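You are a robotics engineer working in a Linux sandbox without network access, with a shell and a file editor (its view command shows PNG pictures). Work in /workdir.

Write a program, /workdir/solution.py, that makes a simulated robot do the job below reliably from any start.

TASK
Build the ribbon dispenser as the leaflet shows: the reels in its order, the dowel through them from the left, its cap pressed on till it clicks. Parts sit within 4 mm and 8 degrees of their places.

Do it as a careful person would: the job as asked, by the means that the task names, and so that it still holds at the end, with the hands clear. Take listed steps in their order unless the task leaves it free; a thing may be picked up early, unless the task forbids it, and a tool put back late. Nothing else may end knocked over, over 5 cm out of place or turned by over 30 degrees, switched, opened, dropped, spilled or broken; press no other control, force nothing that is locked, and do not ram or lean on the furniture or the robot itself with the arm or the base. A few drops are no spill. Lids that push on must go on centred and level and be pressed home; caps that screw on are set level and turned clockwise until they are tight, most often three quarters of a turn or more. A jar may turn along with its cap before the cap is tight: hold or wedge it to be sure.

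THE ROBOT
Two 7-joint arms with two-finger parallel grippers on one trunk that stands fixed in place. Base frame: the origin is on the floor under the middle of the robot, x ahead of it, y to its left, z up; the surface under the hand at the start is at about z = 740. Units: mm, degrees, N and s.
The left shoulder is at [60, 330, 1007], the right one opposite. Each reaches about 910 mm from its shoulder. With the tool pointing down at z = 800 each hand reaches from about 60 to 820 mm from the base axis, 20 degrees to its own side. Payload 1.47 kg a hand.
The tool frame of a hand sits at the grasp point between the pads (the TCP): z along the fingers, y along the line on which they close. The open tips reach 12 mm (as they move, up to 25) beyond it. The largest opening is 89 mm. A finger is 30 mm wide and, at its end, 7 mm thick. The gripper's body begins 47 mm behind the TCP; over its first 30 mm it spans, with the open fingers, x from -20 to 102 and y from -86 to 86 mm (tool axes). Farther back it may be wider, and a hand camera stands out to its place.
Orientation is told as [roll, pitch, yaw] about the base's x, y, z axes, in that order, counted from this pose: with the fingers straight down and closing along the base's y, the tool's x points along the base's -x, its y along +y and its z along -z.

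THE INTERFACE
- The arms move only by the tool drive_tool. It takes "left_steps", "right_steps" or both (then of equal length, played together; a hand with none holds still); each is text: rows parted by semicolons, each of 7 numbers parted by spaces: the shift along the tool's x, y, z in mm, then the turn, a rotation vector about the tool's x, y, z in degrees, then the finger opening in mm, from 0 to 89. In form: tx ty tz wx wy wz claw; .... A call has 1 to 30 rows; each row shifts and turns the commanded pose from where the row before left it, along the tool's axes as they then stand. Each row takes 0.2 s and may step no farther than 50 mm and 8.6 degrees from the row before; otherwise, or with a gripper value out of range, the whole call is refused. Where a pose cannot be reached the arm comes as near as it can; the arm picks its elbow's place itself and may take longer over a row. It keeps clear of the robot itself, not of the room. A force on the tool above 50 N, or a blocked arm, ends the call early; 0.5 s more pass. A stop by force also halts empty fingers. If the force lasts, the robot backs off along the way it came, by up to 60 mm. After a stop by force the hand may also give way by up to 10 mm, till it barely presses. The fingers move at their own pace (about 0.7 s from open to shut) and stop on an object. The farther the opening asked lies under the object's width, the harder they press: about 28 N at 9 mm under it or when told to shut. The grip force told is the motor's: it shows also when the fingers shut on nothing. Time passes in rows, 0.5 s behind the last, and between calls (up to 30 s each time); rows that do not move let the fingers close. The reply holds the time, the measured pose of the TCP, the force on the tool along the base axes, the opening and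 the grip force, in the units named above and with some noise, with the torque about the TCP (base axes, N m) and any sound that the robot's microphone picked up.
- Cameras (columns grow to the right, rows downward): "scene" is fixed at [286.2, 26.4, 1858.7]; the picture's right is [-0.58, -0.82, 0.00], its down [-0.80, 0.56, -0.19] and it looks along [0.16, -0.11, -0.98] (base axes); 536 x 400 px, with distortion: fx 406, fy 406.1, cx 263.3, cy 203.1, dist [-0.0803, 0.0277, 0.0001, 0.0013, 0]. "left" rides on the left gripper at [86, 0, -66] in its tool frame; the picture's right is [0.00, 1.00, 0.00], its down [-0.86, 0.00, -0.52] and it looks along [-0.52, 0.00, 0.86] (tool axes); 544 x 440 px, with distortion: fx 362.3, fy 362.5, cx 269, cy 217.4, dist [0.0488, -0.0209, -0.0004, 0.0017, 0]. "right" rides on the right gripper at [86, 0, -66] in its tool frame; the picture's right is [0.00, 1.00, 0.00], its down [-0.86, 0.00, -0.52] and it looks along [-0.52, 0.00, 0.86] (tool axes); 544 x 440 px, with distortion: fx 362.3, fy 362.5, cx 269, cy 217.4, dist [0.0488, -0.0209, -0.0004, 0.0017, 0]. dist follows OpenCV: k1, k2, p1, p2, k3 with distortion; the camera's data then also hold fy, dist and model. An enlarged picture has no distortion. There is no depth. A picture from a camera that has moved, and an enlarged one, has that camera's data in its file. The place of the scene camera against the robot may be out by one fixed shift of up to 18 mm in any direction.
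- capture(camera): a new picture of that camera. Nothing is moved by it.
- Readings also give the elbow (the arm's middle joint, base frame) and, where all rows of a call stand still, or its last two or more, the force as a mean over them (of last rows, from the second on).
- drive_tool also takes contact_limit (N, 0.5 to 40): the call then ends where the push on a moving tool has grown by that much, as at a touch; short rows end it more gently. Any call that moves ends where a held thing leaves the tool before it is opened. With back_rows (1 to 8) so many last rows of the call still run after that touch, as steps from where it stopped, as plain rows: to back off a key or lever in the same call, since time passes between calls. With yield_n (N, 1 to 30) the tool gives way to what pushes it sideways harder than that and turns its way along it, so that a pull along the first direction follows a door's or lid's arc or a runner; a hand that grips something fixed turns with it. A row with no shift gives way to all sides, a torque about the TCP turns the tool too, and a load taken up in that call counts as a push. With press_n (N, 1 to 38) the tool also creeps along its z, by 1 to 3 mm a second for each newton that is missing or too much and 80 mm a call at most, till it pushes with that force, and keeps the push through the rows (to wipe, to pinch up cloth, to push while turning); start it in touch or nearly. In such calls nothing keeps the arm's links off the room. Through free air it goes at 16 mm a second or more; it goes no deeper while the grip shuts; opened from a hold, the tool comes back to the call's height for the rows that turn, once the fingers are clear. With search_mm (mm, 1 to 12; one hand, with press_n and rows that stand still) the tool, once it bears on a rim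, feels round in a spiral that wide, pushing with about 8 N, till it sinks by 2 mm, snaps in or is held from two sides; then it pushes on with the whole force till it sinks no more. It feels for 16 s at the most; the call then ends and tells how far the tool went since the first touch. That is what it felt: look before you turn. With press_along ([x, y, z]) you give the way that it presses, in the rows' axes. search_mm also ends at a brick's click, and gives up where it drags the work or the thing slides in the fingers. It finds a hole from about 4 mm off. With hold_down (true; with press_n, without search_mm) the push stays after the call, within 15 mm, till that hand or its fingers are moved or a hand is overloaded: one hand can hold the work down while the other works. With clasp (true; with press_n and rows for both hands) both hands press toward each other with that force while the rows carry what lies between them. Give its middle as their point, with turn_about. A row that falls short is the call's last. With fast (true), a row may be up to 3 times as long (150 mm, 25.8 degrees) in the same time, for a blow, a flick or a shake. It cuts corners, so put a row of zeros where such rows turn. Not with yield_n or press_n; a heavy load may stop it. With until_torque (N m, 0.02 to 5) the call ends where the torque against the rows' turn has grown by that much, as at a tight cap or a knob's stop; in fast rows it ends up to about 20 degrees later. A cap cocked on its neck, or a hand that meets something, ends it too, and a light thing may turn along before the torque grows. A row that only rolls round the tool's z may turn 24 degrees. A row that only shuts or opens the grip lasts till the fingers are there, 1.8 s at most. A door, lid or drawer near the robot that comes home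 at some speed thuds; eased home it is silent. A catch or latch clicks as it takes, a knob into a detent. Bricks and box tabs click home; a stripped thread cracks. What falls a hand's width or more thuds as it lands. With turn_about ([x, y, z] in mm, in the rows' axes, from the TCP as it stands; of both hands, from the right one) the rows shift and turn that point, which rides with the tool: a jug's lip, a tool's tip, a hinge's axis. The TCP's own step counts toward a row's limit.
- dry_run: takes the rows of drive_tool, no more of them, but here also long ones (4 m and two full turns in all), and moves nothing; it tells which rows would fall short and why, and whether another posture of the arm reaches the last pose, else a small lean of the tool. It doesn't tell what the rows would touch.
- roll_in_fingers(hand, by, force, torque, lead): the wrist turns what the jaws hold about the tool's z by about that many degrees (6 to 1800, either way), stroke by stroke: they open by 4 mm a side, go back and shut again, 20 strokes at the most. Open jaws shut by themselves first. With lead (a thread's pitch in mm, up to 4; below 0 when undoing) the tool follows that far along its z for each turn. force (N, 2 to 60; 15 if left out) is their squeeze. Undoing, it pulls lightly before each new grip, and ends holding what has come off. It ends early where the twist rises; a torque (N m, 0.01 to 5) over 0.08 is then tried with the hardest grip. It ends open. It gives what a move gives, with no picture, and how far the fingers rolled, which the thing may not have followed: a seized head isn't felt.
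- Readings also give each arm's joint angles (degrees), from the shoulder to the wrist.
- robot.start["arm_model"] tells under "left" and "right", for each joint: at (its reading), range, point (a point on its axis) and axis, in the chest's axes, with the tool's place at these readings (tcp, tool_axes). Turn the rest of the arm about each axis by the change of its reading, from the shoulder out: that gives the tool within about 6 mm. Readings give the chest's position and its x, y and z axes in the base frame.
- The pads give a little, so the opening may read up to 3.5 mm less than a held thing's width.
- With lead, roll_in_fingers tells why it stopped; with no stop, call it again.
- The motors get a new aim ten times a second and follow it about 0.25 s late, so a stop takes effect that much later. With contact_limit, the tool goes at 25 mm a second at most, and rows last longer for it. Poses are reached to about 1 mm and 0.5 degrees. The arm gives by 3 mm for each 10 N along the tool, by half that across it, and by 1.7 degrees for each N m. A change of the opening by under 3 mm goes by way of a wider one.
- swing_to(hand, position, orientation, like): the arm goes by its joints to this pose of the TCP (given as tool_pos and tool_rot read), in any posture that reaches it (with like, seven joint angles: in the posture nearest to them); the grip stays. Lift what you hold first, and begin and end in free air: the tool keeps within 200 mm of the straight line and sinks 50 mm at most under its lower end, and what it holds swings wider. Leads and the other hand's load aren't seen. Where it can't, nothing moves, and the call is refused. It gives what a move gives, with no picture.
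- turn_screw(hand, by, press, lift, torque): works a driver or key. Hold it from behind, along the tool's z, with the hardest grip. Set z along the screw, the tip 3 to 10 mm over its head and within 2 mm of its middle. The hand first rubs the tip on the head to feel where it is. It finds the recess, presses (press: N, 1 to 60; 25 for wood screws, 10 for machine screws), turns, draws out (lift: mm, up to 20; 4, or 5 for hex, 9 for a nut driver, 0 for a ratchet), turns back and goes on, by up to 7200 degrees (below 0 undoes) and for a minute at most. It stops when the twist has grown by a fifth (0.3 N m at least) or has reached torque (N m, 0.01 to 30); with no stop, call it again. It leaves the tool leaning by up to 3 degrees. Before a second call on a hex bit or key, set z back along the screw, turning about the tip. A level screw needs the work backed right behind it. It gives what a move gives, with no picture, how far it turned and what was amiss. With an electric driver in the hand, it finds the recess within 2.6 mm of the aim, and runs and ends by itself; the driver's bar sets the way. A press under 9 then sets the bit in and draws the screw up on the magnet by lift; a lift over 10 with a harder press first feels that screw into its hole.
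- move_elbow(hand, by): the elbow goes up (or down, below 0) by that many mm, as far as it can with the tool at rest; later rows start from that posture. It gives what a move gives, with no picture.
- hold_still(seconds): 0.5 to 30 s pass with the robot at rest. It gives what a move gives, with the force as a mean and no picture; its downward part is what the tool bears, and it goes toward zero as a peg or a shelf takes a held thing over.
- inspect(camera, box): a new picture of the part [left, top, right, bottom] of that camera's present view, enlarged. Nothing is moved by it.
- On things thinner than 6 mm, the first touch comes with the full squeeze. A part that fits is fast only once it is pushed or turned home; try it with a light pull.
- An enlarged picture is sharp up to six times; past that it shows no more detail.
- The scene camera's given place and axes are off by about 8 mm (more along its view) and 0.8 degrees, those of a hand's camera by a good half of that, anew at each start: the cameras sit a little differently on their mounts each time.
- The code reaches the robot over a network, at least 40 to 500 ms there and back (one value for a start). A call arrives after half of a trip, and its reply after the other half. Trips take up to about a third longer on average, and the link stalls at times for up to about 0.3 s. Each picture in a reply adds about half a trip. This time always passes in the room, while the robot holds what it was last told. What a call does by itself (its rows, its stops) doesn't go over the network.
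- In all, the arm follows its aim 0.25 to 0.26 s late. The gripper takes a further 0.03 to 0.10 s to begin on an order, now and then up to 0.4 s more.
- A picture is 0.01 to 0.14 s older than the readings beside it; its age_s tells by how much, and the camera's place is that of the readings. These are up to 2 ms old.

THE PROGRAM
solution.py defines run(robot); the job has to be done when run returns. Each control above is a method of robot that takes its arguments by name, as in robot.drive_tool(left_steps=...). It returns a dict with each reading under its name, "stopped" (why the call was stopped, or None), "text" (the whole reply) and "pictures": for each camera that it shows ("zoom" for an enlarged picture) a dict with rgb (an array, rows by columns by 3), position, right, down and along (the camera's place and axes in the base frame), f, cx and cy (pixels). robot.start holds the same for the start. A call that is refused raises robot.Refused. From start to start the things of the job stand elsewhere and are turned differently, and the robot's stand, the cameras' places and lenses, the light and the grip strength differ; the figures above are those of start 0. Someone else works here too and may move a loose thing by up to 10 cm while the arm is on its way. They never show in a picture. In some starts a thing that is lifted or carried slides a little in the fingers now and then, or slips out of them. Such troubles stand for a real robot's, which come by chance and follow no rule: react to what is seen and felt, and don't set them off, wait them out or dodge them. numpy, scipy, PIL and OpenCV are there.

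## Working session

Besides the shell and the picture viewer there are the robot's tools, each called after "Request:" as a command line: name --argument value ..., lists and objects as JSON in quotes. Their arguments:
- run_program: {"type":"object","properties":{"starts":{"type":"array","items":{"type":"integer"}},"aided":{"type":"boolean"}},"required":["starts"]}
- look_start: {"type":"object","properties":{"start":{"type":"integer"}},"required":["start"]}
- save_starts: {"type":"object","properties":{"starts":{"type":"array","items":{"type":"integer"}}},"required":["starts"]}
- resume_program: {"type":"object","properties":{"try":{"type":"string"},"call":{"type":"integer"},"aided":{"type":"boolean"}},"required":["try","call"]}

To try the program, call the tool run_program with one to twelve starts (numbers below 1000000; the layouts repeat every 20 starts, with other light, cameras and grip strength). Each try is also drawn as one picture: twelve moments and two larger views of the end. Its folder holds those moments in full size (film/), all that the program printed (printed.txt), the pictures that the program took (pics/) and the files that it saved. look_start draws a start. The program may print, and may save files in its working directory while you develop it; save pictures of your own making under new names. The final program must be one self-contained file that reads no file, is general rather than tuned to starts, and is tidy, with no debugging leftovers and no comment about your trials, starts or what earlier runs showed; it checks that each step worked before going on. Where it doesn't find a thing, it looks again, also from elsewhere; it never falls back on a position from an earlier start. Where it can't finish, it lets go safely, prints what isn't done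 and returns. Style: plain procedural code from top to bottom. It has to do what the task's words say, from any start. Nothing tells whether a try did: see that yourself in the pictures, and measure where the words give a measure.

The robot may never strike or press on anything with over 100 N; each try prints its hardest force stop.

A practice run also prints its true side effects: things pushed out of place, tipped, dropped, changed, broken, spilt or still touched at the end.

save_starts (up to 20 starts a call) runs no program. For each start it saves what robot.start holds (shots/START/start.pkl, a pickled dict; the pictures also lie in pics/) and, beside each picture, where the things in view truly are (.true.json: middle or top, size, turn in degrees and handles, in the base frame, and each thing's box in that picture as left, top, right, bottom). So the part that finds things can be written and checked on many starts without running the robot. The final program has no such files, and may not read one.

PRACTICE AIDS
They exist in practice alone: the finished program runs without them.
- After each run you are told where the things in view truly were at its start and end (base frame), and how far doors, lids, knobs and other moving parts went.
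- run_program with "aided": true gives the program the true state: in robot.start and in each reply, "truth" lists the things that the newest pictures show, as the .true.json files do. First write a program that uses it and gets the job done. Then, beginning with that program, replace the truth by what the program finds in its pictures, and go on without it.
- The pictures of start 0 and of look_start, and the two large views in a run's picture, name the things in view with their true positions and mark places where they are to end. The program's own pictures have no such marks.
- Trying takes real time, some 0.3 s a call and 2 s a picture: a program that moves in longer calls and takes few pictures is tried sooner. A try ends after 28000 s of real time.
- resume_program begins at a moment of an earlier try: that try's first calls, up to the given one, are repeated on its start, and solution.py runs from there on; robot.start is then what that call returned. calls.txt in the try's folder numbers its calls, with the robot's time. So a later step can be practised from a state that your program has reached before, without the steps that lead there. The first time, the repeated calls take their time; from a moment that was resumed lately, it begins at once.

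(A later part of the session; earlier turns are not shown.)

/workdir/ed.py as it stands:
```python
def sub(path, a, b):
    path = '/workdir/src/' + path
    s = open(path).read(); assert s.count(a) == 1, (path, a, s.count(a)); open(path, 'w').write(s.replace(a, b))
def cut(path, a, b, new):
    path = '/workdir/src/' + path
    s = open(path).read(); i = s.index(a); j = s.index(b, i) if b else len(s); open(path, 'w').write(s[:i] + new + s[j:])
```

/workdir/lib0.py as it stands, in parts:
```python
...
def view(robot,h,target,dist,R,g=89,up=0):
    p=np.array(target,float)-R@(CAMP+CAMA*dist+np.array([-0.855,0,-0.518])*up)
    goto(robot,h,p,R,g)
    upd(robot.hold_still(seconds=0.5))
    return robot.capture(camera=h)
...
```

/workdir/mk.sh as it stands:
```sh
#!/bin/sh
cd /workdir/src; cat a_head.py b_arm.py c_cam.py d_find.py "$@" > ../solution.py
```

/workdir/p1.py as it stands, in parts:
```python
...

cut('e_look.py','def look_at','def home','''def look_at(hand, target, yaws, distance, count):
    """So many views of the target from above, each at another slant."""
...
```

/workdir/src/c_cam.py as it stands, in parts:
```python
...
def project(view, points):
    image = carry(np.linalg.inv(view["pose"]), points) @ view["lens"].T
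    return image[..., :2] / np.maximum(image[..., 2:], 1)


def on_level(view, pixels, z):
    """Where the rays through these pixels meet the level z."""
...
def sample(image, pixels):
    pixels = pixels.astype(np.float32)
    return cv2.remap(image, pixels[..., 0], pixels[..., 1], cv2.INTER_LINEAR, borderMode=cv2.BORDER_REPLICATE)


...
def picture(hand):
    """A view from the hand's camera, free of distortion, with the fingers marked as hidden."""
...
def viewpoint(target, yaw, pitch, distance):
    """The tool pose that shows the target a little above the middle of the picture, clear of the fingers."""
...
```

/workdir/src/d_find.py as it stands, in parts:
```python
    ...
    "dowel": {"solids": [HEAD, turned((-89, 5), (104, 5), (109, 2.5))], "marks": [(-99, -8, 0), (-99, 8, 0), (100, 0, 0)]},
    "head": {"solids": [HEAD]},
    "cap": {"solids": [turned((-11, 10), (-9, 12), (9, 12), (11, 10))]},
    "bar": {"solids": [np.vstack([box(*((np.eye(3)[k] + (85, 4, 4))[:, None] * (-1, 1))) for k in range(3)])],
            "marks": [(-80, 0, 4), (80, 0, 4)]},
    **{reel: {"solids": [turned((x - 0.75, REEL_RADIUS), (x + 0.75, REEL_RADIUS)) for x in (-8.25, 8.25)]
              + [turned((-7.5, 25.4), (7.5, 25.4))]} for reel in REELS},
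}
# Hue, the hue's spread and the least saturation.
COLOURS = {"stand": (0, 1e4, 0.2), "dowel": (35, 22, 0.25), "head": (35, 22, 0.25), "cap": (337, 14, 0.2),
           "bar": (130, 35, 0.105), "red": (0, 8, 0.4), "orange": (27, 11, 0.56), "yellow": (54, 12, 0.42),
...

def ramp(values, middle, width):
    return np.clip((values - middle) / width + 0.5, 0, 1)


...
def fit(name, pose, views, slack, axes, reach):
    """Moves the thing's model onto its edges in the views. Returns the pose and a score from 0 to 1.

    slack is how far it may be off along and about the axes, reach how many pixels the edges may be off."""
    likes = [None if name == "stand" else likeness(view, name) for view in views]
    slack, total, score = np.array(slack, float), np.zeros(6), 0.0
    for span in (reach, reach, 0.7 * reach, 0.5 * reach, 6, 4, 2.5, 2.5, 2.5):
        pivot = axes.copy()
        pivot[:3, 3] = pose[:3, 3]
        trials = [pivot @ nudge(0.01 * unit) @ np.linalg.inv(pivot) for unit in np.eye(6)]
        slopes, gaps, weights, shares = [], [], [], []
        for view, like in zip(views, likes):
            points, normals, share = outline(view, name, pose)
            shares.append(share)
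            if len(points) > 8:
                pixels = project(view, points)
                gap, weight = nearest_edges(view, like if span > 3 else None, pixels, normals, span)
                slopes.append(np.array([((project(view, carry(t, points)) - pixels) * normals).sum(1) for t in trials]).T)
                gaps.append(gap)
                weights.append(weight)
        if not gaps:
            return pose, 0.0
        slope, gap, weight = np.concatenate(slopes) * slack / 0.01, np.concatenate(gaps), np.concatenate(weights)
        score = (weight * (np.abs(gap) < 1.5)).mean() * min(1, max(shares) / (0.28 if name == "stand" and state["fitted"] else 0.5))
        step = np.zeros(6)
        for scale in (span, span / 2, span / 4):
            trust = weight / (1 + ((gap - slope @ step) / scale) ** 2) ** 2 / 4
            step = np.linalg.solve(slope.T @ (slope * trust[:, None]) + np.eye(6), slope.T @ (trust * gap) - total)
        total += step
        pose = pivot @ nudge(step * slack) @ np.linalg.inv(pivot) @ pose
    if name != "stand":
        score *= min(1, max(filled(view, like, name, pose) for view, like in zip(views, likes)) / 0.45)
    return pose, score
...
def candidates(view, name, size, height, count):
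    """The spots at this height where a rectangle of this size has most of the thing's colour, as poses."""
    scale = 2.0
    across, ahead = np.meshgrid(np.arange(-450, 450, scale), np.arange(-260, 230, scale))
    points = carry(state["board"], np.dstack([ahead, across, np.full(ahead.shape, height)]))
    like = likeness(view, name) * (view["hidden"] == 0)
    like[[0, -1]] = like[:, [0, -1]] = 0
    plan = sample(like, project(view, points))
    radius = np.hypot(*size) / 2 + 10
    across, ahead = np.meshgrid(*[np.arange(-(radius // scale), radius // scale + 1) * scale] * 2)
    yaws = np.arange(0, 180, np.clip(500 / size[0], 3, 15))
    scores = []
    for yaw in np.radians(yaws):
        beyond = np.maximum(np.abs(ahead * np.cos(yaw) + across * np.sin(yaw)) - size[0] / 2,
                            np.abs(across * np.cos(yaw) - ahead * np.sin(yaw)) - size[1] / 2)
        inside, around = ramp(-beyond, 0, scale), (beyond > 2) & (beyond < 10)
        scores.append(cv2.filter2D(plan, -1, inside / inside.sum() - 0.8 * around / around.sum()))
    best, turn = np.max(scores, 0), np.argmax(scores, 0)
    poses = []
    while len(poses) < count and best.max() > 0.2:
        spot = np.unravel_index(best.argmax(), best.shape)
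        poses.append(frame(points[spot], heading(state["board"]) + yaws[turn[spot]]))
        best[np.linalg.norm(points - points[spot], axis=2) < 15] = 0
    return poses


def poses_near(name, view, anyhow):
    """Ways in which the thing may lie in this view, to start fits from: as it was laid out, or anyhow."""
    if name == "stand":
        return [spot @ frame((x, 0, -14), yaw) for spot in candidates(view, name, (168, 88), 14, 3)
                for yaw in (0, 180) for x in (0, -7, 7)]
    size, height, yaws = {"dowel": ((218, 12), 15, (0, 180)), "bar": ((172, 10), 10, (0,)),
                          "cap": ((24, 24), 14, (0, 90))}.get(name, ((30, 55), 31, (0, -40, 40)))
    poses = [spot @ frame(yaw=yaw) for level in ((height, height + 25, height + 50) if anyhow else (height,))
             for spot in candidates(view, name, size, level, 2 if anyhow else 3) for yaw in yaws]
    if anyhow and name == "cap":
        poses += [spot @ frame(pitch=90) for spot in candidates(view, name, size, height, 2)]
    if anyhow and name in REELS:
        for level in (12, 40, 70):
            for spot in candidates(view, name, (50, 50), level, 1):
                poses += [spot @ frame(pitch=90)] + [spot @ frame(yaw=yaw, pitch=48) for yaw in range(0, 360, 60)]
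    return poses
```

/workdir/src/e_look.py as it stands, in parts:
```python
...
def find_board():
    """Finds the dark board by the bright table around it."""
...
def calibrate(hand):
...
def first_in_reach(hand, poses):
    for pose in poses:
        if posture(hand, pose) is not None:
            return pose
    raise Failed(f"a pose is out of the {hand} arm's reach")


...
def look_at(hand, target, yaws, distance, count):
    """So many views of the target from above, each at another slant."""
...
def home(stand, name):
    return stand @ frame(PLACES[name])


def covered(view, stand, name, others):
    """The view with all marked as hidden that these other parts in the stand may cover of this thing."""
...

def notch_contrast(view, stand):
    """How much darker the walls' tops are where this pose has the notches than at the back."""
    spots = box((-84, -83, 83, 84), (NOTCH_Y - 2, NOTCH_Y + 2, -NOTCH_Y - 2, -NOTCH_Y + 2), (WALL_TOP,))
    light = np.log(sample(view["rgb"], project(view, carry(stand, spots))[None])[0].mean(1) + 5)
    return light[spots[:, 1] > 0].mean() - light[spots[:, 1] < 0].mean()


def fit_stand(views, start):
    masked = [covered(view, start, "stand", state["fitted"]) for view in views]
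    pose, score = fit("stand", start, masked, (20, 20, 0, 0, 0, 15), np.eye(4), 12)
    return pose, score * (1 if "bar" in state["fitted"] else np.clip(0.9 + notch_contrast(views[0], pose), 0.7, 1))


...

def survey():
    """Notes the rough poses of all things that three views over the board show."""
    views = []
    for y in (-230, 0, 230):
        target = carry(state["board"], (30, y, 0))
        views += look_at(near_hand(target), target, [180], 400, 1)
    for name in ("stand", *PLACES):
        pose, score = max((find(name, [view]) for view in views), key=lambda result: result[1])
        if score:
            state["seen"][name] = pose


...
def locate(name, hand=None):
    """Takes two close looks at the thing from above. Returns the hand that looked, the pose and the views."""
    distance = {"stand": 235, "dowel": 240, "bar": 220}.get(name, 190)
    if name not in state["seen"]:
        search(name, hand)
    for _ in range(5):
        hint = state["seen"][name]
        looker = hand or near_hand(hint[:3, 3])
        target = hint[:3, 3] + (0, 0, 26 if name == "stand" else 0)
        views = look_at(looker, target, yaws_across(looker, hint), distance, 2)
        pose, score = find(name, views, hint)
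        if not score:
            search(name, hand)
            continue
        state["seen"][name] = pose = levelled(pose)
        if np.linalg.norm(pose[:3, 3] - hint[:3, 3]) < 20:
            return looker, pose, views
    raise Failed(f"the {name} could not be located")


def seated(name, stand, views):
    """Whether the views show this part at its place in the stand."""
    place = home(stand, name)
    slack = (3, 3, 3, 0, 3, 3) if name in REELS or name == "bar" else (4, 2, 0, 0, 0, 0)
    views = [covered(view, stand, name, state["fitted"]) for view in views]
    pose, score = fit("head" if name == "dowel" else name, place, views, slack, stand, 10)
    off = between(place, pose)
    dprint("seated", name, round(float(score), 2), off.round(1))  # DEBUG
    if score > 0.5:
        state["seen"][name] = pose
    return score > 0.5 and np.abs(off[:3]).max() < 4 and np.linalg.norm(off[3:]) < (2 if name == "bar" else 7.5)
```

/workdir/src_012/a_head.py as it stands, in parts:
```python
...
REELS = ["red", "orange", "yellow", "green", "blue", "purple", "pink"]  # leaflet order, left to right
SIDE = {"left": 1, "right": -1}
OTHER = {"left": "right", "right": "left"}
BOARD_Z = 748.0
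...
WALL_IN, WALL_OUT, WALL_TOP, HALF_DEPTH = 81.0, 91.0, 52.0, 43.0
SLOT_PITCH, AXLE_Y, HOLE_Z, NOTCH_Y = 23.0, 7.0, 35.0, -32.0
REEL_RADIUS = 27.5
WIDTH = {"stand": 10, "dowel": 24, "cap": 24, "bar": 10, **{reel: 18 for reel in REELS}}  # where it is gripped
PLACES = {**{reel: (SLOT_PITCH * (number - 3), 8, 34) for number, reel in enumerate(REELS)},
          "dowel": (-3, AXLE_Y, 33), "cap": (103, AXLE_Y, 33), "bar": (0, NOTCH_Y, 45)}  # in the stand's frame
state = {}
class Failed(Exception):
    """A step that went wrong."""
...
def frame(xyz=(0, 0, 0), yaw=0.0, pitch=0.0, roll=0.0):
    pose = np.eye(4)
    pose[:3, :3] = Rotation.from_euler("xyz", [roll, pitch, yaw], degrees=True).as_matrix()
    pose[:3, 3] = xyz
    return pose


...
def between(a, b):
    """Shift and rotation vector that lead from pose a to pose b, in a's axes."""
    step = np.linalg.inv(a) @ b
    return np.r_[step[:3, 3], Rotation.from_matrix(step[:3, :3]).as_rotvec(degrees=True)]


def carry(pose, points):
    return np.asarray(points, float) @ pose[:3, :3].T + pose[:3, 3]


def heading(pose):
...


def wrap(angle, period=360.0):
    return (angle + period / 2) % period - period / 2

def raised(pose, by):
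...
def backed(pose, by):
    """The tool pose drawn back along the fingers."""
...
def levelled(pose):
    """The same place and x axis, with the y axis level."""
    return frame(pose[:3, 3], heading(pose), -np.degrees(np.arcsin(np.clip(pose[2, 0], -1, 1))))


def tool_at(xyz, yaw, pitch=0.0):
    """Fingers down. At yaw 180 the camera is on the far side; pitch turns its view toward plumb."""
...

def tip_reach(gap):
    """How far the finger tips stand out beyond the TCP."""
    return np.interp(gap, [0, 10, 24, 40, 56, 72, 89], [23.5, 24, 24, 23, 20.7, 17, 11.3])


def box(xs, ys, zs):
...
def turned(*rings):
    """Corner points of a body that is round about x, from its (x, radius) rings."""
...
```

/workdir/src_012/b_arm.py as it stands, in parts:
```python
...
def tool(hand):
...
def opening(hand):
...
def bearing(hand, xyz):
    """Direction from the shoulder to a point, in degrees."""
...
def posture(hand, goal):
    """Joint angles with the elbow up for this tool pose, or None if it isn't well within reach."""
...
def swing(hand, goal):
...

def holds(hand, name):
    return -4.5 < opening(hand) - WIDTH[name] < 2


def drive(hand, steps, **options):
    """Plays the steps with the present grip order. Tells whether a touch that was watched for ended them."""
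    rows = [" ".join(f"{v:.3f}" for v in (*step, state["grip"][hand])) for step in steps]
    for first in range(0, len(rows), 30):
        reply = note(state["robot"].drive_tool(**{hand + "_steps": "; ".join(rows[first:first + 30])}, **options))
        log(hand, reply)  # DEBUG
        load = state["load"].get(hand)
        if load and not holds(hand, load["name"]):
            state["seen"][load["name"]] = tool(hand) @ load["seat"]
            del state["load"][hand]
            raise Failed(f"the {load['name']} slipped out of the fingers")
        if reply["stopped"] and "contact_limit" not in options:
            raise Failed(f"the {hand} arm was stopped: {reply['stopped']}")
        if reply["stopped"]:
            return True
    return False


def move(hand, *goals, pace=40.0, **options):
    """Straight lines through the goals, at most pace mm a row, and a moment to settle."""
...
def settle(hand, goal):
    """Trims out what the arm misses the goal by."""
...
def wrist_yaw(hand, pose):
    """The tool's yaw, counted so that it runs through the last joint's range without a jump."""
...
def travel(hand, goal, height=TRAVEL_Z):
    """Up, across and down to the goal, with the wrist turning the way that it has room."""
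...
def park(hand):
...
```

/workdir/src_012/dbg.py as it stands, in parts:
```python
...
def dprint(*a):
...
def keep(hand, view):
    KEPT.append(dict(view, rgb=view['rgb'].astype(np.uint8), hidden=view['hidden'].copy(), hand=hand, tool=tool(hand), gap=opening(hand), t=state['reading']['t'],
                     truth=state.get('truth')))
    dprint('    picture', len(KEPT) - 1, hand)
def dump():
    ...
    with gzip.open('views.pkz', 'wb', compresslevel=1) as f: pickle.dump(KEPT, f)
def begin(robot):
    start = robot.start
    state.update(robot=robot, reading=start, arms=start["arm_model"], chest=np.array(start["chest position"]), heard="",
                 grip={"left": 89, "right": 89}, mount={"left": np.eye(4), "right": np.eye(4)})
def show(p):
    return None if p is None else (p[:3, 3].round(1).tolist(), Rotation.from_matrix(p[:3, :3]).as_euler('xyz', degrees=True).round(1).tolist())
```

View /workdir/pics/a.png

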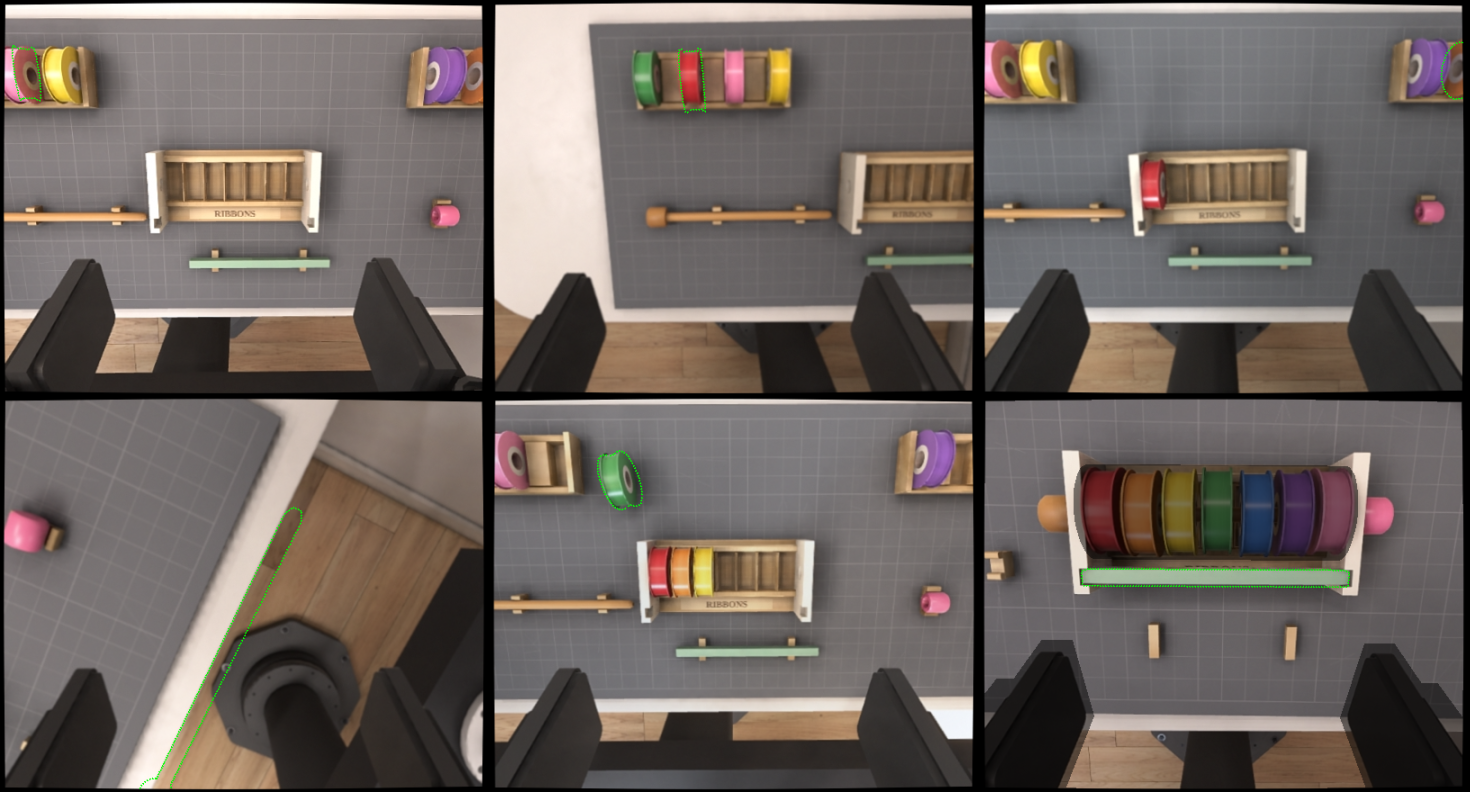

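```bash
cd /workdir && cat > p3.py <<'E'
from ed import *
sub('a_head.py','REEL_RADIUS = 27.5\n','REEL_RADIUS = 27.5\nREEL_HOLD = 41.5  # from the TCP to the middle of a reel that is held by its faces\n')
sub('a_head.py','''def tip_reach''','''def tilt(pose):
    """The slope of the x axis in degrees."""
    return np.degrees(np.arcsin(np.clip(pose[2, 0], -1, 1)))


def tip_reach''')
sub('a_head.py','''heading(pose), -np.degrees(np.arcsin(np.clip(pose[2, 0], -1, 1))))''','''heading(pose), -tilt(pose))''')
cut('b_arm.py','def holds','def drive','''def holds(hand, width):
    return -4.5 < opening(hand) - width < 2


''')
cut('b_arm.py','        if load and not holds','            del state','''        if load and not holds(hand, load["width"]):
            lost = carried(hand)
            state["seen"][load["name"]] = frame((*lost[:2, 3], BOARD_Z + 20 * (load["name"] != "stand")), heading(lost))
''')
sub('b_arm.py','def drive(hand','''def carried(hand):
    return tool(hand) @ state["load"][hand]["seat"]


def drive(hand''')
sub('d_find.py','''            "marks": [(-80, 0, 4), (80, 0, 4)]},
''','''            "marks": [(-80, 0, 4), (80, 0, 4)]},
    "bar top": {"solids": [box((-85.7, 85.7), (-4.7, 4.7), (4, 4.7))], "marks": [(-80, 0, 4), (80, 0, 4)]},
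''')
cut('d_find.py','COLOURS = {','def ramp','''COLOURS = {"stand": (0, 1e4, 0.2), "dowel": (35, 22, 0.25), "dowel head": (35, 22, 0.25), "cap": (337, 14, 0.2),
           "bar": (130, 35, 0.105), "bar top": (130, 35, 0.105),
           "red": (0, 9, 0.42), "orange": (27, 11, 0.56), "yellow": (54, 12, 0.42), "green": (124, 30, 0.29),
           "blue": (216, 22, 0.3), "purple": (275, 22, 0.25), "pink": (336, 16, 0.17)}


''')
sub('d_find.py','"head": {','"dowel head": {')
sub('d_find.py','''        score = (weight * (np.abs(gap) < 1.5)).mean() * min(1, max(shares) / (0.28 if name == "stand" and state["fitted"] else 0.5))
''','''        score = (weight * (np.abs(gap) < 1.5)).mean() * min(1, max(shares) / enough)
''')
sub('d_find.py','''    for span in (reach,''','''    enough = 0.26 if name in ("stand", "dowel") and state["fitted"] else 0.5  # of the outline, to be in sight
    for span in (reach,''')
sub('d_find.py','''    plan = sample(like, project(view, points))
''','''    over_table = carry(np.linalg.inv(state["board"]), on_level(view, project(view, points), BOARD_Z))[..., 0] > -185
    plan = sample(like, project(view, points)) * over_table
''')
sub('d_find.py','''        return [spot @ frame((x, 0, -14), yaw) for spot in candidates(view, name, (168, 88), 14, 3)
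''','''        return [spot @ frame((x, 0, -14), yaw) for spot in candidates(view, name, (168, 88), 24 if anyhow else 14, 3)
''')
cut('e_look.py','def fit_stand','def survey','''def fit_stand(views, start, level):
    masked = [covered(view, start, "stand", state["fitted"]) for view in views]
    pose, score = fit("stand", start, masked, (20, 20, 0, 0, 0, 15) if level else (20, 20, 10, 8, 8, 15), np.eye(4), 12)
    return pose, score * (1 if "bar" in state["fitted"] else np.clip(0.9 + notch_contrast(views[0], pose), 0.7, 1))


def find(name, views, hint=None):
    """The thing's likeliest pose in these views and a score, which is 0 if it isn't there.

    The hint is tried first, then the ways in which such things are laid out, then any other."""
    masks = [other for other in {"dowel": REELS, "cap": ["pink"], "bar": ["green"]}.get(name, []) if other in state["fitted"]]
    views = [covered(view, state["seen"]["stand"], name, masks) if masks else view for view in views]
    slack = (20, 20, 8, 8, 8, 15) if len(views) > 1 else (20, 20, 1, 2, 2, 15)
    best = (None, 0.0)
    for stage in ("hint", "laid out", "anyhow")[hint is None:]:
        anyhow = stage == "anyhow"
        for start in [hint] if stage == "hint" else poses_near(name, views[0], anyhow):
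            pose, score = (fit_stand(views, start, not anyhow) if name == "stand"
                           else fit(name, start, views, slack, np.eye(4), 18))
            best = max(best, (pose, score * (0.9 if anyhow else 1)), key=lambda found: found[1])
        if best[1] > 0.8:
            break
    dprint("find", name, stage, round(float(best[1]), 2), show(best[0]))  # DEBUG
    return best[0], best[1] * (best[1] > (0.65 if name == "stand" else 0.55))


''')
sub('e_look.py','''        state["seen"][name] = pose = levelled(pose)
''','''        state["seen"][name] = pose = pose if name == "stand" else levelled(pose)
''')
cut('e_look.py','def seated',None,'''def at_place(name, pose):
    """Whether a part in this pose is at its place in the stand. The cap draws the dowel the last bit of the way."""
    local = np.linalg.inv(home(state["seen"]["stand"], name)) @ pose
    return ((np.abs(local[:3, 3]) < (9 if name == "dowel" else 4, 4, 3.5)).all()
            and abs(local[0, 0]) > np.cos(np.radians(2 if name == "bar" else 7.5)))


def seated(name, views):
    """Whether the views show this part at its place in the stand."""
    stand = state["seen"]["stand"]
    slack = (3, 3, 3, 0, 3, 3) if name in REELS or name == "bar" else (4, 2, 0, 0, 0, 0)
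    views = [covered(view, stand, name, state["fitted"]) for view in views]
    pose, score = fit({"dowel": "dowel head", "bar": "bar top"}.get(name, name), home(stand, name), views, slack, stand, 12)
    dprint("seated", name, round(float(score), 2), between(home(stand, name), pose).round(1))  # DEBUG
    if score > 0.5:
        state["seen"][name] = pose
    return score > 0.5 and at_place(name, pose)


def clutter(views, grasp, gap):
    """The share of the open fingers' footprints where the views show something other than the bare board."""
    sides = [side * (gap / 2 + out) for side in (-1, 1) for out in (0, 5, 10)]
    spots = carry(grasp, box((-16, -8, 0, 8, 16), sides, (tip_reach(gap) - 5,)))
    _, saturation, value = np.concatenate([sample(view["colours"][0], project(view, spots)[None])[0] for view in views]).T
    return ((saturation > 0.12) | (value > 1.6)).mean()


def shows_hole(view, cap):
    """Whether the cap's face that is turned to the camera has the hole, which is darker than its rim."""
    x = 11 * np.sign(carry(np.linalg.inv(cap), view["pose"][:3, 3])[0])
    hole, rim = (sample(view["rgb"], project(view, carry(cap, turned((x, radius))))[None]) for radius in (3, 8))
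    dprint("hole", round(float(np.median(hole.sum(2)) / np.median(rim.sum(2))), 2))  # DEBUG
    return np.median(hole.sum(2)) < 0.75 * np.median(rim.sum(2))
''')
E
python3 p3.py && cat > src/f_steps.py <<'E'


# ---------------------------------------------------------------- handling

def vary(*choices):
    """The first choice, and the next one each time that the step has gone wrong."""
    return choices[state["attempt"] % len(choices)]


def take(hand, name, pose, views, grasp, gap):
    """Comes down on the thing, after one more look from just above it, and shuts the fingers on it."""
    hold = np.linalg.inv(pose) @ grasp
    state["grip"][hand] = gap
    travel(hand, backed(grasp, 45), height=BOARD_Z + 120)
    if name != "stand":
        close = masked(name, [picture(hand)])
        before = pose  # DEBUG
        pose, _ = fit(name, pose, masked(name, views) + close, (5, 5, 5, 0, 3, 5), pose, 10)
        _, score = fit(name, pose, close, (1, 1, 1, 0, 1, 1), pose, 4)
        dprint("again", name, round(float(score), 2), between(before, pose).round(1), show(pose))  # DEBUG
        if score < 0.4:
            raise Failed(f"the {name} is no longer where it was seen")
    settle(hand, backed(pose @ hold, 45))
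    shut_on(hand, name, pose, pose @ hold)


def shut_on(hand, name, pose, grasp):
    if not move(hand, grasp, pace=6, contact_limit=6):
        settle(hand, grasp)
    elif between(grasp, tool(hand))[2] > -4:
        move(hand, backed(tool(hand), 1.5))
    else:
        move(hand, backed(grasp, 45), pace=10)
        raise Failed(f"the fingers met something on the way to the {name}")
    seat = np.linalg.inv(grasp) @ pose
    width = 2 * REEL_RADIUS if name in REELS and abs(seat[1, 0]) < 0.5 else WIDTH[name]
    gap = state["grip"][hand]
    grip(hand, 0)
    if not holds(hand, width):
        grip(hand, gap)
        raise Failed(f"the fingers missed the {name}")
    seat[[0, 2], 3] -= between(grasp, tool(hand))[[0, 2]]
    state["load"][hand] = {"name": name, "seat": seat, "width": width, "from": pose, "gap": gap}


def take_upended(hand, name, pose, views, gap, depth):
    """Takes a round part that lies on a face, or leans, across its rim, with the fingers where there is room."""
    pose = levelled(pose @ frame(yaw=180 * (tilt(pose) < 0)))
    hold = backed(frame(pitch=-90 - max(0, 60 - tilt(pose))), tip_reach(gap - 11) - depth)
    poses = [pose @ frame(roll=roll) for roll in (range(0, 360, 20) if tilt(pose) > 75 else (0, 20, -20, 180))]
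    poses = [pose for pose in poses if posture(hand, pose @ hold) is not None]
    if not poses:
        raise Failed(f"the {name} is out of reach")
    pose = vary(*sorted(poses, key=lambda pose: clutter(views, pose @ hold, gap) + (pose @ hold)[2, 0] * -0.3
                        + abs(wrist_yaw(hand, pose @ hold) - 180) / 2000))
    take(hand, name, pose, views, pose @ hold, gap)
    move(hand, raised(tool(hand), 45), pace=15)


def tool_for(hand, pose):
    """The tool pose that brings the carried thing to this pose."""
    return pose @ np.linalg.inv(state["load"][hand]["seat"])


def remeasure(hand, views):
    """Finds how the carried thing sits in the fingers now."""
    load = state["load"][hand]
    slack = {"dowel": (6, 1.5, 6, 0, 6, 1), "cap": (6, 0.3, 6, 0, 4, 0), "bar": (6, 0.3, 1, 0, 2, 0)}
    pose, score = fit(load["name"], carried(hand), views, slack.get(load["name"], (6, 0.3, 6, 0, 0, 0)), tool(hand), 18)
    dprint("held", load["name"], round(float(score), 2), between(tool(hand) @ frame(load["seat"][:3, 3]), pose @ frame() @ np.linalg.inv(load["seat"]) @ frame(load["seat"][:3, 3])).round(1))  # DEBUG
    if score < 0.45:
        raise Failed(f"the {load['name']} can't be made out in the fingers")
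    load["seat"] = np.linalg.inv(tool(hand)) @ pose


def lower(hand, goal):
    """Goes down to the goal, trimming the aim just above it. Returns how far above it a touch held the hand up."""
    if not move(hand, raised(goal, 9), pace=5, contact_limit=4):
        settle(hand, raised(goal, 9))
        if not move(hand, goal, pace=3, contact_limit=4):
            return 0.0
    return tool(hand)[2, 3] - goal[2, 3]


def let_go(hand, gap=None):
    state["seen"][state["load"][hand]["name"]] = carried(hand)
    load = state["load"].pop(hand)
    grip(hand, gap or load["gap"])
    move(hand, backed(tool(hand), 45), pace=15)
    state["grip"][hand] = 89


def put_back(hand):
    """Sets the carried thing down where it was taken from."""
    load = state["load"][hand]
    goal = tool_for(hand, load["from"])
    if np.linalg.norm(between(tool(hand), goal)[:3]) > 10:
        if "way out" in load:
            move(hand, load.pop("way out"), pace=8)
        travel(hand, raised(goal, 45))
        lower(hand, goal)
    let_go(hand)


def free_hands():
    """After a step went wrong: both hands end empty and above the work."""
    for hand in SIDE:
        for tries_left in (2, 1, 0):
            try:
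                if hand in state["load"]:
                    put_back(hand) if tries_left else let_go(hand)
                if state["grip"][hand] == 0:
                    grip(hand, opening(hand) + 5)
                move(hand, raised(tool(hand), max(0, BOARD_Z + 120 - tool(hand)[2, 3])), pace=15)
                state["grip"][hand] = 89
                break
            except (Failed, state["robot"].Refused) as trouble:
                print("While clearing up:", trouble)


# ---------------------------------------------------------------- the stand

def building_place():
    """Between the racks and the parts' rests, facing the robot, as near its middle as may be."""
    return state["board"] @ frame((-15, np.clip(-state["board"][1, 3], -85, 5), 0), -90)


def stands_well(stand):
    off = between(building_place(), stand)
    return np.linalg.norm(off[:2]) < 15 and abs(off[5]) < 7 and np.abs(off[2:5]).max() < 1.5


def place_stand():
    """Lifts the stand by an end wall and sets it down with its front toward the robot."""
    goal = building_place()
    _, stand, _ = locate("stand")
    if stands_well(stand):
        return
    options = []
    for hand in SIDE:
        for end in (1,) if state["fitted"] else (-1, 1):
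            for yaw in (90, -90):
                hold = tool_at((86 * end, 0, WALL_TOP), yaw)
                for part in (1, 0.5):
                    aim = goal @ frame(yaw=between(goal, stand)[5] * (1 - part))
                    joints = [posture(hand, raised(pose @ hold, up)) for pose in (stand, aim) for up in (0, 80)]
                    if all(j is not None for j in joints):
                        outside = carry(np.linalg.inv(state["board"]) @ stand, (110 * end, 0, 0))
                        camera = carry(np.linalg.inv(state["board"]) @ stand @ hold, (102, 0, 0))
                        cost = (max(abs(j[6]) for j in joints) / 10 + 40 * (1 - part) + max(0, camera[0] - 200)
                                + max(0, abs(outside[1]) - 130) * (outside[0] > 30) + max(0, 60 - joints[0][3]))
                        options.append((cost, hand, hold, aim))
    if not options:
        raise Failed("the stand is out of reach")
    options.sort(key=lambda option: option[0])
    _, hand, hold, aim = options[state["attempt"] // 2 % len(options)]
    _, seen, views = locate("stand", hand)
    if np.linalg.norm(between(stand, seen)) > 10:
        raise Failed("the stand has been moved")
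    take(hand, "stand", seen, views, seen @ hold, 34)
    turn = wrist_yaw(hand, aim @ hold) - wrist_yaw(hand, seen @ hold)
    path = [frame(seen[:3, 3] + part * (aim[:3, 3] - seen[:3, 3]) + (0, 0, 72), heading(seen) + part * turn) @ hold
            for part in np.linspace(0, 1, 2 + int(abs(turn) // 15))]
    move(hand, *path, raised(aim @ hold, 15), pace=25)
    move(hand, raised(aim @ hold, -2), pace=3, contact_limit=5)
    let_go(hand)
    state["seen"]["stand"] = aim
    locate("stand", hand)


# ---------------------------------------------------------------- the reels

def hand_over(giver):
    """The other hand takes by its faces the reel that this one holds by its rim. Returns that hand."""
    taker, reel = OTHER[giver], state["load"][giver]["name"]
    travel(giver, tool_at((470, 30 * SIDE[giver], BOARD_Z + 170), -90 * SIDE[giver], -50))
    views = [picture(giver)]
    remeasure(giver, views)
    pose = carried(giver)
    grasps = sorted((backed(pose @ frame(yaw=yaw), REEL_HOLD) for yaw in (90, -90)), key=lambda grasp: -grasp[0, 0])
    take(taker, reel, pose, views, first_in_reach(taker, grasps), 36)
    spare = carry(state["board"], (85, np.clip(-state["board"][1, 3], -85, 85), REEL_RADIUS))
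    state["load"][taker]["from"] = backed(tool_at(spare, 180, 25), REEL_HOLD) @ state["load"][taker]["seat"]
    let_go(giver)
    return taker


def place_reel(reel):
    hand, pose, views = locate(reel)
    if at_place(reel, pose):
        state["fitted"].append(reel)
        return
    if abs(tilt(pose)) > 30:
        take_upended(hand, reel, pose, views, 66, 7)
        hand = hand_over(hand)
    else:
        grasps = (backed(pose @ tool_at((0, 0, 0), yaw - heading(pose), pitch), REEL_HOLD)
                  for pitch in (vary(15, 15, -10, 35), 30, 0) for yaw in yaws_across(hand, pose))
        take(hand, reel, pose, views, first_in_reach(hand, grasps), vary(36, 27, 44))
        move(hand, raised(tool(hand), 45), pace=15)
    for _ in range(2):
        _, stand, views = locate("stand", hand)
        remeasure(hand, views)
        centre = state["load"][hand]["seat"][:3, 3] * (1, 0, 1)
        place = home(stand, reel) @ frame((0, -1, 0))
        # The fingers don't fit between two reels: they stop just over the neighbours and the reel slides home.
        rest = REEL_RADIUS + tip_reach(18) + 1.5 - centre[2]
        goal = first_in_reach(hand, (raised(tool_at(place[:3, 3], yaw, pitch), rest / np.cos(np.radians(pitch))) @ frame(-centre)
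                                     for yaw in yaws_across(hand, place) for pitch in (0, 15, 30)))
        travel(hand, raised(goal, 55), height=BOARD_Z + 140)
        height = 55
        for shift in (0, 1.3, -1.3):
            aim = frame(shift * stand[:3, 0]) @ goal
            settle(hand, raised(aim, height))
            short = lower(hand, aim)
            dprint("above", between(aim, tool(hand)).round(1), round(short, 1))  # DEBUG
            if short < 1:
                let_go(hand, 23)
                confirm(hand, reel)
                return
            height = max(9, short + 5)
        move(hand, raised(goal, 55), pace=15)
    raise Failed(f"the {reel} reel doesn't go into its slot")


# ---------------------------------------------------------------- the dowel and its cap

def on_axle(pose):
    """Whether the dowel or the cap is in line with the holes in the stand's walls."""
    return np.linalg.norm(carry(np.linalg.inv(home(state["seen"]["stand"], "dowel")), pose[:3, 3])[1:]) < 9


def dowel_grasp(pose):
    return first_in_reach("left", (pose @ tool_at((-106, 0, tip_reach(24) - 9), yaw) for yaw in (0, 180)))


def thread_dowel():
    """The left hand pushes the dowel in while the right hand's fingers back the far wall."""
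    _, pose, views = locate("dowel", "left")
    if at_place("dowel", pose):
        state["fitted"].append("dowel")
        return
    take("left", "dowel", pose, views, dowel_grasp(pose), vary(44, 34))
    stand = state["seen"]["stand"]
    ready = frame((-212, AXLE_Y, HOLE_Z))
    if on_axle(pose):
        state["load"]["left"]["from"] = state["board"] @ frame((-12, 260, 12), -90)
        move("left", tool_for("left", stand @ ready), pace=8)
    else:
        move("left", raised(tool("left"), 60), pace=15)
        travel("left", tool_for("left", stand @ ready), height=BOARD_Z + 100)
    for shift in ((0, 0), (0, -1.5), (1.5, 0), (-1.5, 0)):
        views = []
        for pitch, x in ((35, -90), (0, -110), (20, -40)):
            travel("right", viewpoint(carry(stand, (x, 0, 26)), 180, pitch, 235))
            views.append(picture("right"))
        seen, score = find("stand", views[::-2], stand)
        if not score or np.linalg.norm(between(stand, seen)) > 15:
            raise Failed("the stand has been moved")
        state["seen"]["stand"] = stand = seen
        remeasure("left", views)
        state["grip"]["right"] = 40
        backing = first_in_reach("right", (stand @ tool_at((WALL_OUT + 17.5, AXLE_Y, 22 + tip_reach(40)), yaw) for yaw in (180, 0)))
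        travel("right", raised(backing, 45))
        if move("right", backing, pace=6, contact_limit=5):
            raise Failed("the fingers met something beside the stand")
        start = stand @ frame((0, *shift)) @ ready
        move("left", tool_for("left", start))
        settle("left", tool_for("left", start))
        state["load"]["left"]["way out"] = tool("left")
        for ahead in (70, 140, 195, 209):
            if move("left", tool_for("left", start @ frame((ahead, 0, 0))), pace=5, contact_limit=4):
                break
        short = PLACES["dowel"][0] - between(stand, carried("left"))[0]
        dprint("in", round(short, 1), between(stand, carried("left")).round(1))  # DEBUG
        move("right", raised(backing, 50), pace=15)
        state["grip"]["right"] = 89
        if short < 4:
            let_go("left")
            confirm("right", "dowel")
            return
        move("left", state["load"]["left"].pop("way out"), pace=8)
    raise Failed("the dowel doesn't go through")


def tip_cap(pose, views):
    """Lays a cap that stands on its end over on its side."""
    take_upended("right", "cap", pose, views, 36, 3)
    seat = state["load"]["right"]["seat"]
    goal = first_in_reach("right", (tool_at(pose[:3, 3] + (0, 0, 4), yaw, 62) @ frame(-seat[:3, 3]) for yaw in (180, 225, 270)))
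    travel("right", raised(goal, 70), height=BOARD_Z + 100)
    lower("right", goal)
    let_go("right")


def hold_dowel():
    dowel = state["seen"]["dowel"]
    state["grip"]["left"] = 44
    grasp = dowel_grasp(dowel)
    travel("left", backed(grasp, 45))
    settle("left", backed(grasp, 45))
    shut_on("left", "dowel", dowel, grasp)


def slide_cap_on():
    """Carries the cap to the dowel's tip and slides it on as far as it goes lightly, the left hand holding the dowel."""
    move("right", raised(tool("right"), 50), pace=15)
    _, stand, views = locate("stand", "right")
    if not seated("dowel", views):
        raise Failed("the dowel is not at its place")
    remeasure("right", views)
    load = state["load"]["right"]
    if shows_hole(views[0], carried("right")) == (load["seat"][0, 0] > 0):
        load["seat"], load["from"] = load["seat"] @ frame(yaw=180), load["from"] @ frame(yaw=180)
    place = stand @ frame((between(stand, state["seen"]["dowel"])[0] + 107, AXLE_Y, 33.7))
    travel("right", tool_for("right", place @ frame((30, 0, 0))), height=BOARD_Z + 90)
    hold_dowel()
    remeasure("right", [picture("right")])
    for shift in ((0, 0), (0, 2), (2, 0), (-2, 0), (0, -2)):
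        load["way out"] = tool_for("right", place @ frame((22, *shift)))
        move("right", load["way out"])
        settle("right", load["way out"])
        move("right", tool_for("right", place @ frame((3, *shift))), pace=2, contact_limit=4)
        dprint("on", between(place, carried("right")).round(1))  # DEBUG
        if between(place, carried("right"))[0] < 8:
            return
    raise Failed("the cap doesn't go on the dowel")


def squeeze(by):
    """Both hands move toward each other. Returns the force between them and whether a click was heard."""
    clicked = False
    line = tool("left")[:3, 3] - tool("right")[:3, 3]
    line = line * (1, 1, 0) / np.linalg.norm(line[:2])
    for hand in SIDE:
        drive(hand, [np.r_[-SIDE[hand] * by * line @ tool(hand)[:3, :3], 0, 0, 0], np.zeros(6), np.zeros(6)])
        clicked |= any(sound in state["reading"]["text"] for sound in ("snap", "click"))
    forces = np.subtract(state["reading"]["left_wrist_force"], state["reading"]["right_wrist_force"])
    return forces @ line / 2, clicked


def press_cap():
    """The left hand holds the dowel's head while the right hand presses the cap on and tries it with a pull."""
    _, pose, views = locate("cap", "right")
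    if abs(tilt(pose)) > 45:
        tip_cap(pose, views)
        return
    pose = frame(pose[:3, 3], heading(state["seen"]["stand"]) + wrap(heading(pose) - heading(state["seen"]["stand"]), 180))
    grasps = (pose @ tool_at((6, 0, tip_reach(24) - 4), yaw) for yaw in (180, 0))
    take("right", "cap", pose, views, first_in_reach("right", grasps), vary(40, 32))
    if on_axle(pose) and abs(between(home(state["seen"]["stand"], "cap"), pose)[0]) < 15:
        hold_dowel()
    else:
        slide_cap_on()
    clicked = False
    for _ in range(16):
        force, click = squeeze(2)
        clicked |= click
        dprint("   press", round(force, 1), clicked)  # DEBUG
        if force > (12 if clicked else 20):
            break
    span = np.linalg.norm(between(tool("left"), tool("right"))[:3])
    for _ in range(14):
        force, _ = squeeze(-2)
        parted = np.linalg.norm(between(tool("left"), tool("right"))[:3]) - span
        dprint("   pull", round(force, 1), round(parted, 1))  # DEBUG
        if force < -2.5 or parted > 5:
            break
    if force > -2.5:
        raise Failed("the cap didn't click home")
    squeeze(-force * 0.7)
    let_go("right")
    let_go("left")
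    confirm("right", "cap")


# ---------------------------------------------------------------- the guide bar

def place_bar():
    """The bar fits closely, so it is laid on the walls and swept to and fro till its ends drop into the notches."""
    hand, pose, views = locate("bar")
    if at_place("bar", pose):
        state["fitted"].append("bar")
        return
    grasps = [pose @ tool_at((0, 0, 0), yaw) @ frame((8, 0, 3.5 - tip_reach(10))) for yaw in (0, 180)]
    grasps.sort(key=lambda grasp: abs(wrist_yaw(hand, grasp) - 180 - bearing(hand, grasp[:3, 3])))
    take(hand, "bar", pose, views, first_in_reach(hand, grasps), vary(24, 16))
    move(hand, raised(tool(hand), 70), pace=15)
    _, stand, views = locate("stand", hand)
    remeasure(hand, views)
    ends = sorted((0, 180), key=lambda yaw: abs(wrap(heading(stand) + yaw - 180 - bearing(hand, stand[:3, 3]))))
    over = first_in_reach(hand, (stand @ tool_at((0, NOTCH_Y, WALL_TOP + 0.8 + tip_reach(10)), yaw) for yaw in ends))
    travel(hand, raised(over @ frame((8, 0, 0)), 18), height=BOARD_Z + 110)
    remeasure(hand, [picture(hand)])
    # Laid a little to the left, its right end drops in first. A push to the right then frees the other end.
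    over = frame(-1.5 * stand[:3, 0]) @ over @ frame((-state["load"][hand]["seat"][0, 3], 0, 0))
    settle(hand, raised(over, 18))
    lower(hand, over)
    state["seen"]["bar"] = raised(home(stand, "bar"), 6)
    del state["load"][hand]
    for sway in (3.2, 3.2, 4):
        grip(hand, 12.5)
        settle(hand, over)
        move(hand, *(frame(y * stand[:3, 1]) @ over for y in (-sway - 0.6, sway, -sway - 0.6, sway, 0)), pace=2)
        grip(hand, 0)
        dprint("swept", opening(hand), between(over, tool(hand)).round(1))  # DEBUG
        if not holds(hand, WIDTH["bar"]):
            break
        over = frame(2.5 * stand[:3, 0]) @ over
        move(hand, over, pace=1)
    else:
        grip(hand, 12.5)
    move(hand, raised(over, 45), pace=15)
    state["grip"][hand] = 89
    confirm(hand, "bar")


# ---------------------------------------------------------------- the whole job

def review(hand, names):
    """Looks at the stand. Of these parts, only those that are seen at their places stay counted as fitted."""
    hand, stand, views = locate("stand", hand)
    amiss = [name for name in names if not seated(name, views)]
    if amiss:
        views = look_at(hand, carry(stand, (0, 0, 26)), [yaws_across(hand, stand)[0] + 20 * SIDE[hand]], 260, 2)
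        amiss = [name for name in amiss if not seated(name, views)]
    state["fitted"] = [name for name in state["fitted"] if name not in amiss]


def confirm(hand, name):
    state["fitted"].append(name)
    review(hand, [name])
    if name not in state["fitted"]:
        raise Failed(f"the {name} is not at its place")


def loose_parts():
    """The fitted parts that no later part locks in."""
    locked = (REELS if "dowel" in state["fitted"] else []) + (["dowel", "cap"] if "cap" in state["fitted"] else [])
    return [name for name in state["fitted"] if name not in locked]


def prepare():
    if "board" not in state:
        for hand in SIDE:
            swing(hand, tool_at((vary(420, 470, 380), 330 * SIDE[hand], 1100), 180, 20))
        find_board()
    for hand in SIDE:
        if hand not in state["mount"]:
            calibrate(hand)
    if not state["seen"]:
        survey()


def next_step():
    prepare()
    if state["attempt"] and state["fitted"]:
        review(None, loose_parts())
    name = next(name for name in PLACES if name not in state["fitted"])
    if "stand" not in state["seen"] or not stands_well(state["seen"]["stand"]) and REELS[-1] not in state["fitted"]:
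        place_stand()
    elif name in REELS:
        place_reel(name)
    else:
        {"dowel": thread_dowel, "cap": press_cap, "bar": place_bar}[name]()


def run(robot):
    start = robot.start
    state.update(robot=robot, reading=start, arms=start["arm_model"], chest=np.array(start["chest position"]),
                 grip={"left": 89, "right": 89}, mount={}, load={}, seen={}, fitted=[], attempt=0)
    begin(robot)  # DEBUG
    for _ in range(40):
        try:
            next_step()
            state["attempt"] = 0
        except (Failed, robot.Refused) as trouble:
            print("Trouble:", trouble)
            dprint("TROUBLE", state["reading"]["t"], trouble)  # DEBUG
            state["attempt"] += 1
            free_hands()
        if len(state["fitted"]) == len(PLACES) or state["attempt"] > 5:
            break
    for hand in SIDE:
        try:
            park(hand)
        except (Failed, robot.Refused) as trouble:
            print("While drawing back:", trouble)
    missing = [name for name in PLACES if name not in state["fitted"]]
    print("Not done: " + ", ".join(missing) if missing else "The dispenser is built.")
E
cat > p4.py <<'E'
from ed import *
sub('e_look.py','''    masks = [other for other in {"dowel": REELS, "cap": ["pink"], "bar": ["green"]}.get(name, []) if other in state["fitted"]]
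    views = [covered(view, state["seen"]["stand"], name, masks) if masks else view for view in views]
''','''    views = masked(name, views)
''')
sub('e_look.py','def notch_contrast','''def masked(name, views):
    """The views without the fitted parts that could be taken for this thing."""
    alike = {"dowel": REELS, "cap": ["pink"], "bar": ["green"]}.get(name, [])
    alike = [other for other in alike if other in state["fitted"]]
    return [covered(view, state["seen"]["stand"], name, alike) if alike else view for view in views]


def notch_contrast''')
sub('e_look.py','''    masked = [covered(view, start, "stand", state["fitted"]) for view in views]
    pose, score = fit("stand", start, masked,''','''    bare = [covered(view, start, "stand", state["fitted"]) for view in views]
    pose, score = fit("stand", start, bare,''')
cut('dbg.py','def begin','def show','''def begin(robot):
    pass
''')
sub('dbg.py',"KEPT.append(dict(view, rgb=view['rgb'].astype(np.uint8),","KEPT.append(dict(view, colours=None, rgb=view['rgb'].astype(np.uint8),")
E
python3 p4.py; cat > src/z_wrap.py <<'E'

_run = run
def run(robot):
    try: _run(robot)
    finally: dump()
E
./mk.sh e_look.py dbg.py f_steps.py z_wrap.py && python3 -c "import solution"; grep -h "find stand" runs/012*/log.txt | awk '{print $3}' | sort -n | awk '{a[NR]=$1} END{for(i=1;i<=NR;i+=int(NR/25)) printf "%s ", a[i]}'; for s in 4 9 13 10; do t=$(grep -A1 -m1 "seated cap" runs/012_start$s/log.txt | tail -1 | awk '{print $2}'); echo; grep -B2 " $t s" runs/012_start$s/calls.txt | tr '\n' ' '; done
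```

```text
0.35 0.8 0.86 0.88 0.89 0.9 0.91 0.92 0.92 0.93 0.93 0.94 0.94 0.95 0.95 0.95 0.96 0.96 0.97 0.98 0.98 0.99 0.99 0.99 0.99 1.0 
293 561.8 s drive_tool 294 562.0 s capture 295 565.3 s drive_tool 
281 612.8 s drive_tool 282 613.2 s capture 283 616.7 s drive_tool 
364 670.4 s drive_tool 365 670.5 s capture 366 678.1 s drive_tool 
328 653.5 s drive_tool 329 653.8 s capture 330 657.3 s drive_tool 
```

```bash
cd /workdir && cat > p5.py <<'E'
from ed import *
sub('f_steps.py','else (0, 20, -20, 180))]','else (0, 20, -20))]')
sub('f_steps.py','''    pose = vary(*sorted(poses, key=lambda pose: clutter(views, pose @ hold, gap) + (pose @ hold)[2, 0] * -0.3
                        + abs(wrist_yaw(hand, pose @ hold) - 180) / 2000))
''','''    poses.sort(key=lambda pose: clutter(views, pose @ hold, gap) + abs(wrist_yaw(hand, pose @ hold) - 180) / 2000)
    pose = vary(*poses)
''')
sub('f_steps.py','''    slack = {"dowel": (6, 1.5, 6, 0, 6, 1), "cap": (6, 0.3, 6, 0, 4, 0), "bar": (6, 0.3, 1, 0, 2, 0)}
    pose, score = fit(load["name"], carried(hand), views, slack.get(load["name"], (6, 0.3, 6, 0, 0, 0)), tool(hand), 18)
''','''    slack = {"dowel": (6, 1.5, 6, 0, 6, 1), "bar": (6, 0.3, 1, 0, 2, 0)}.get(load["name"], (6, 0.3, 6, 0, 4, 0))
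    pose, score = fit(load["name"], carried(hand), views, slack, tool(hand), 18)
''')
E
python3 p5.py; ./mk.sh e_look.py dbg.py f_steps.py z_wrap.py; python3 -m pyflakes solution.py 2>&1 | head
```

```text
python3.13: No module named pyflakes
```

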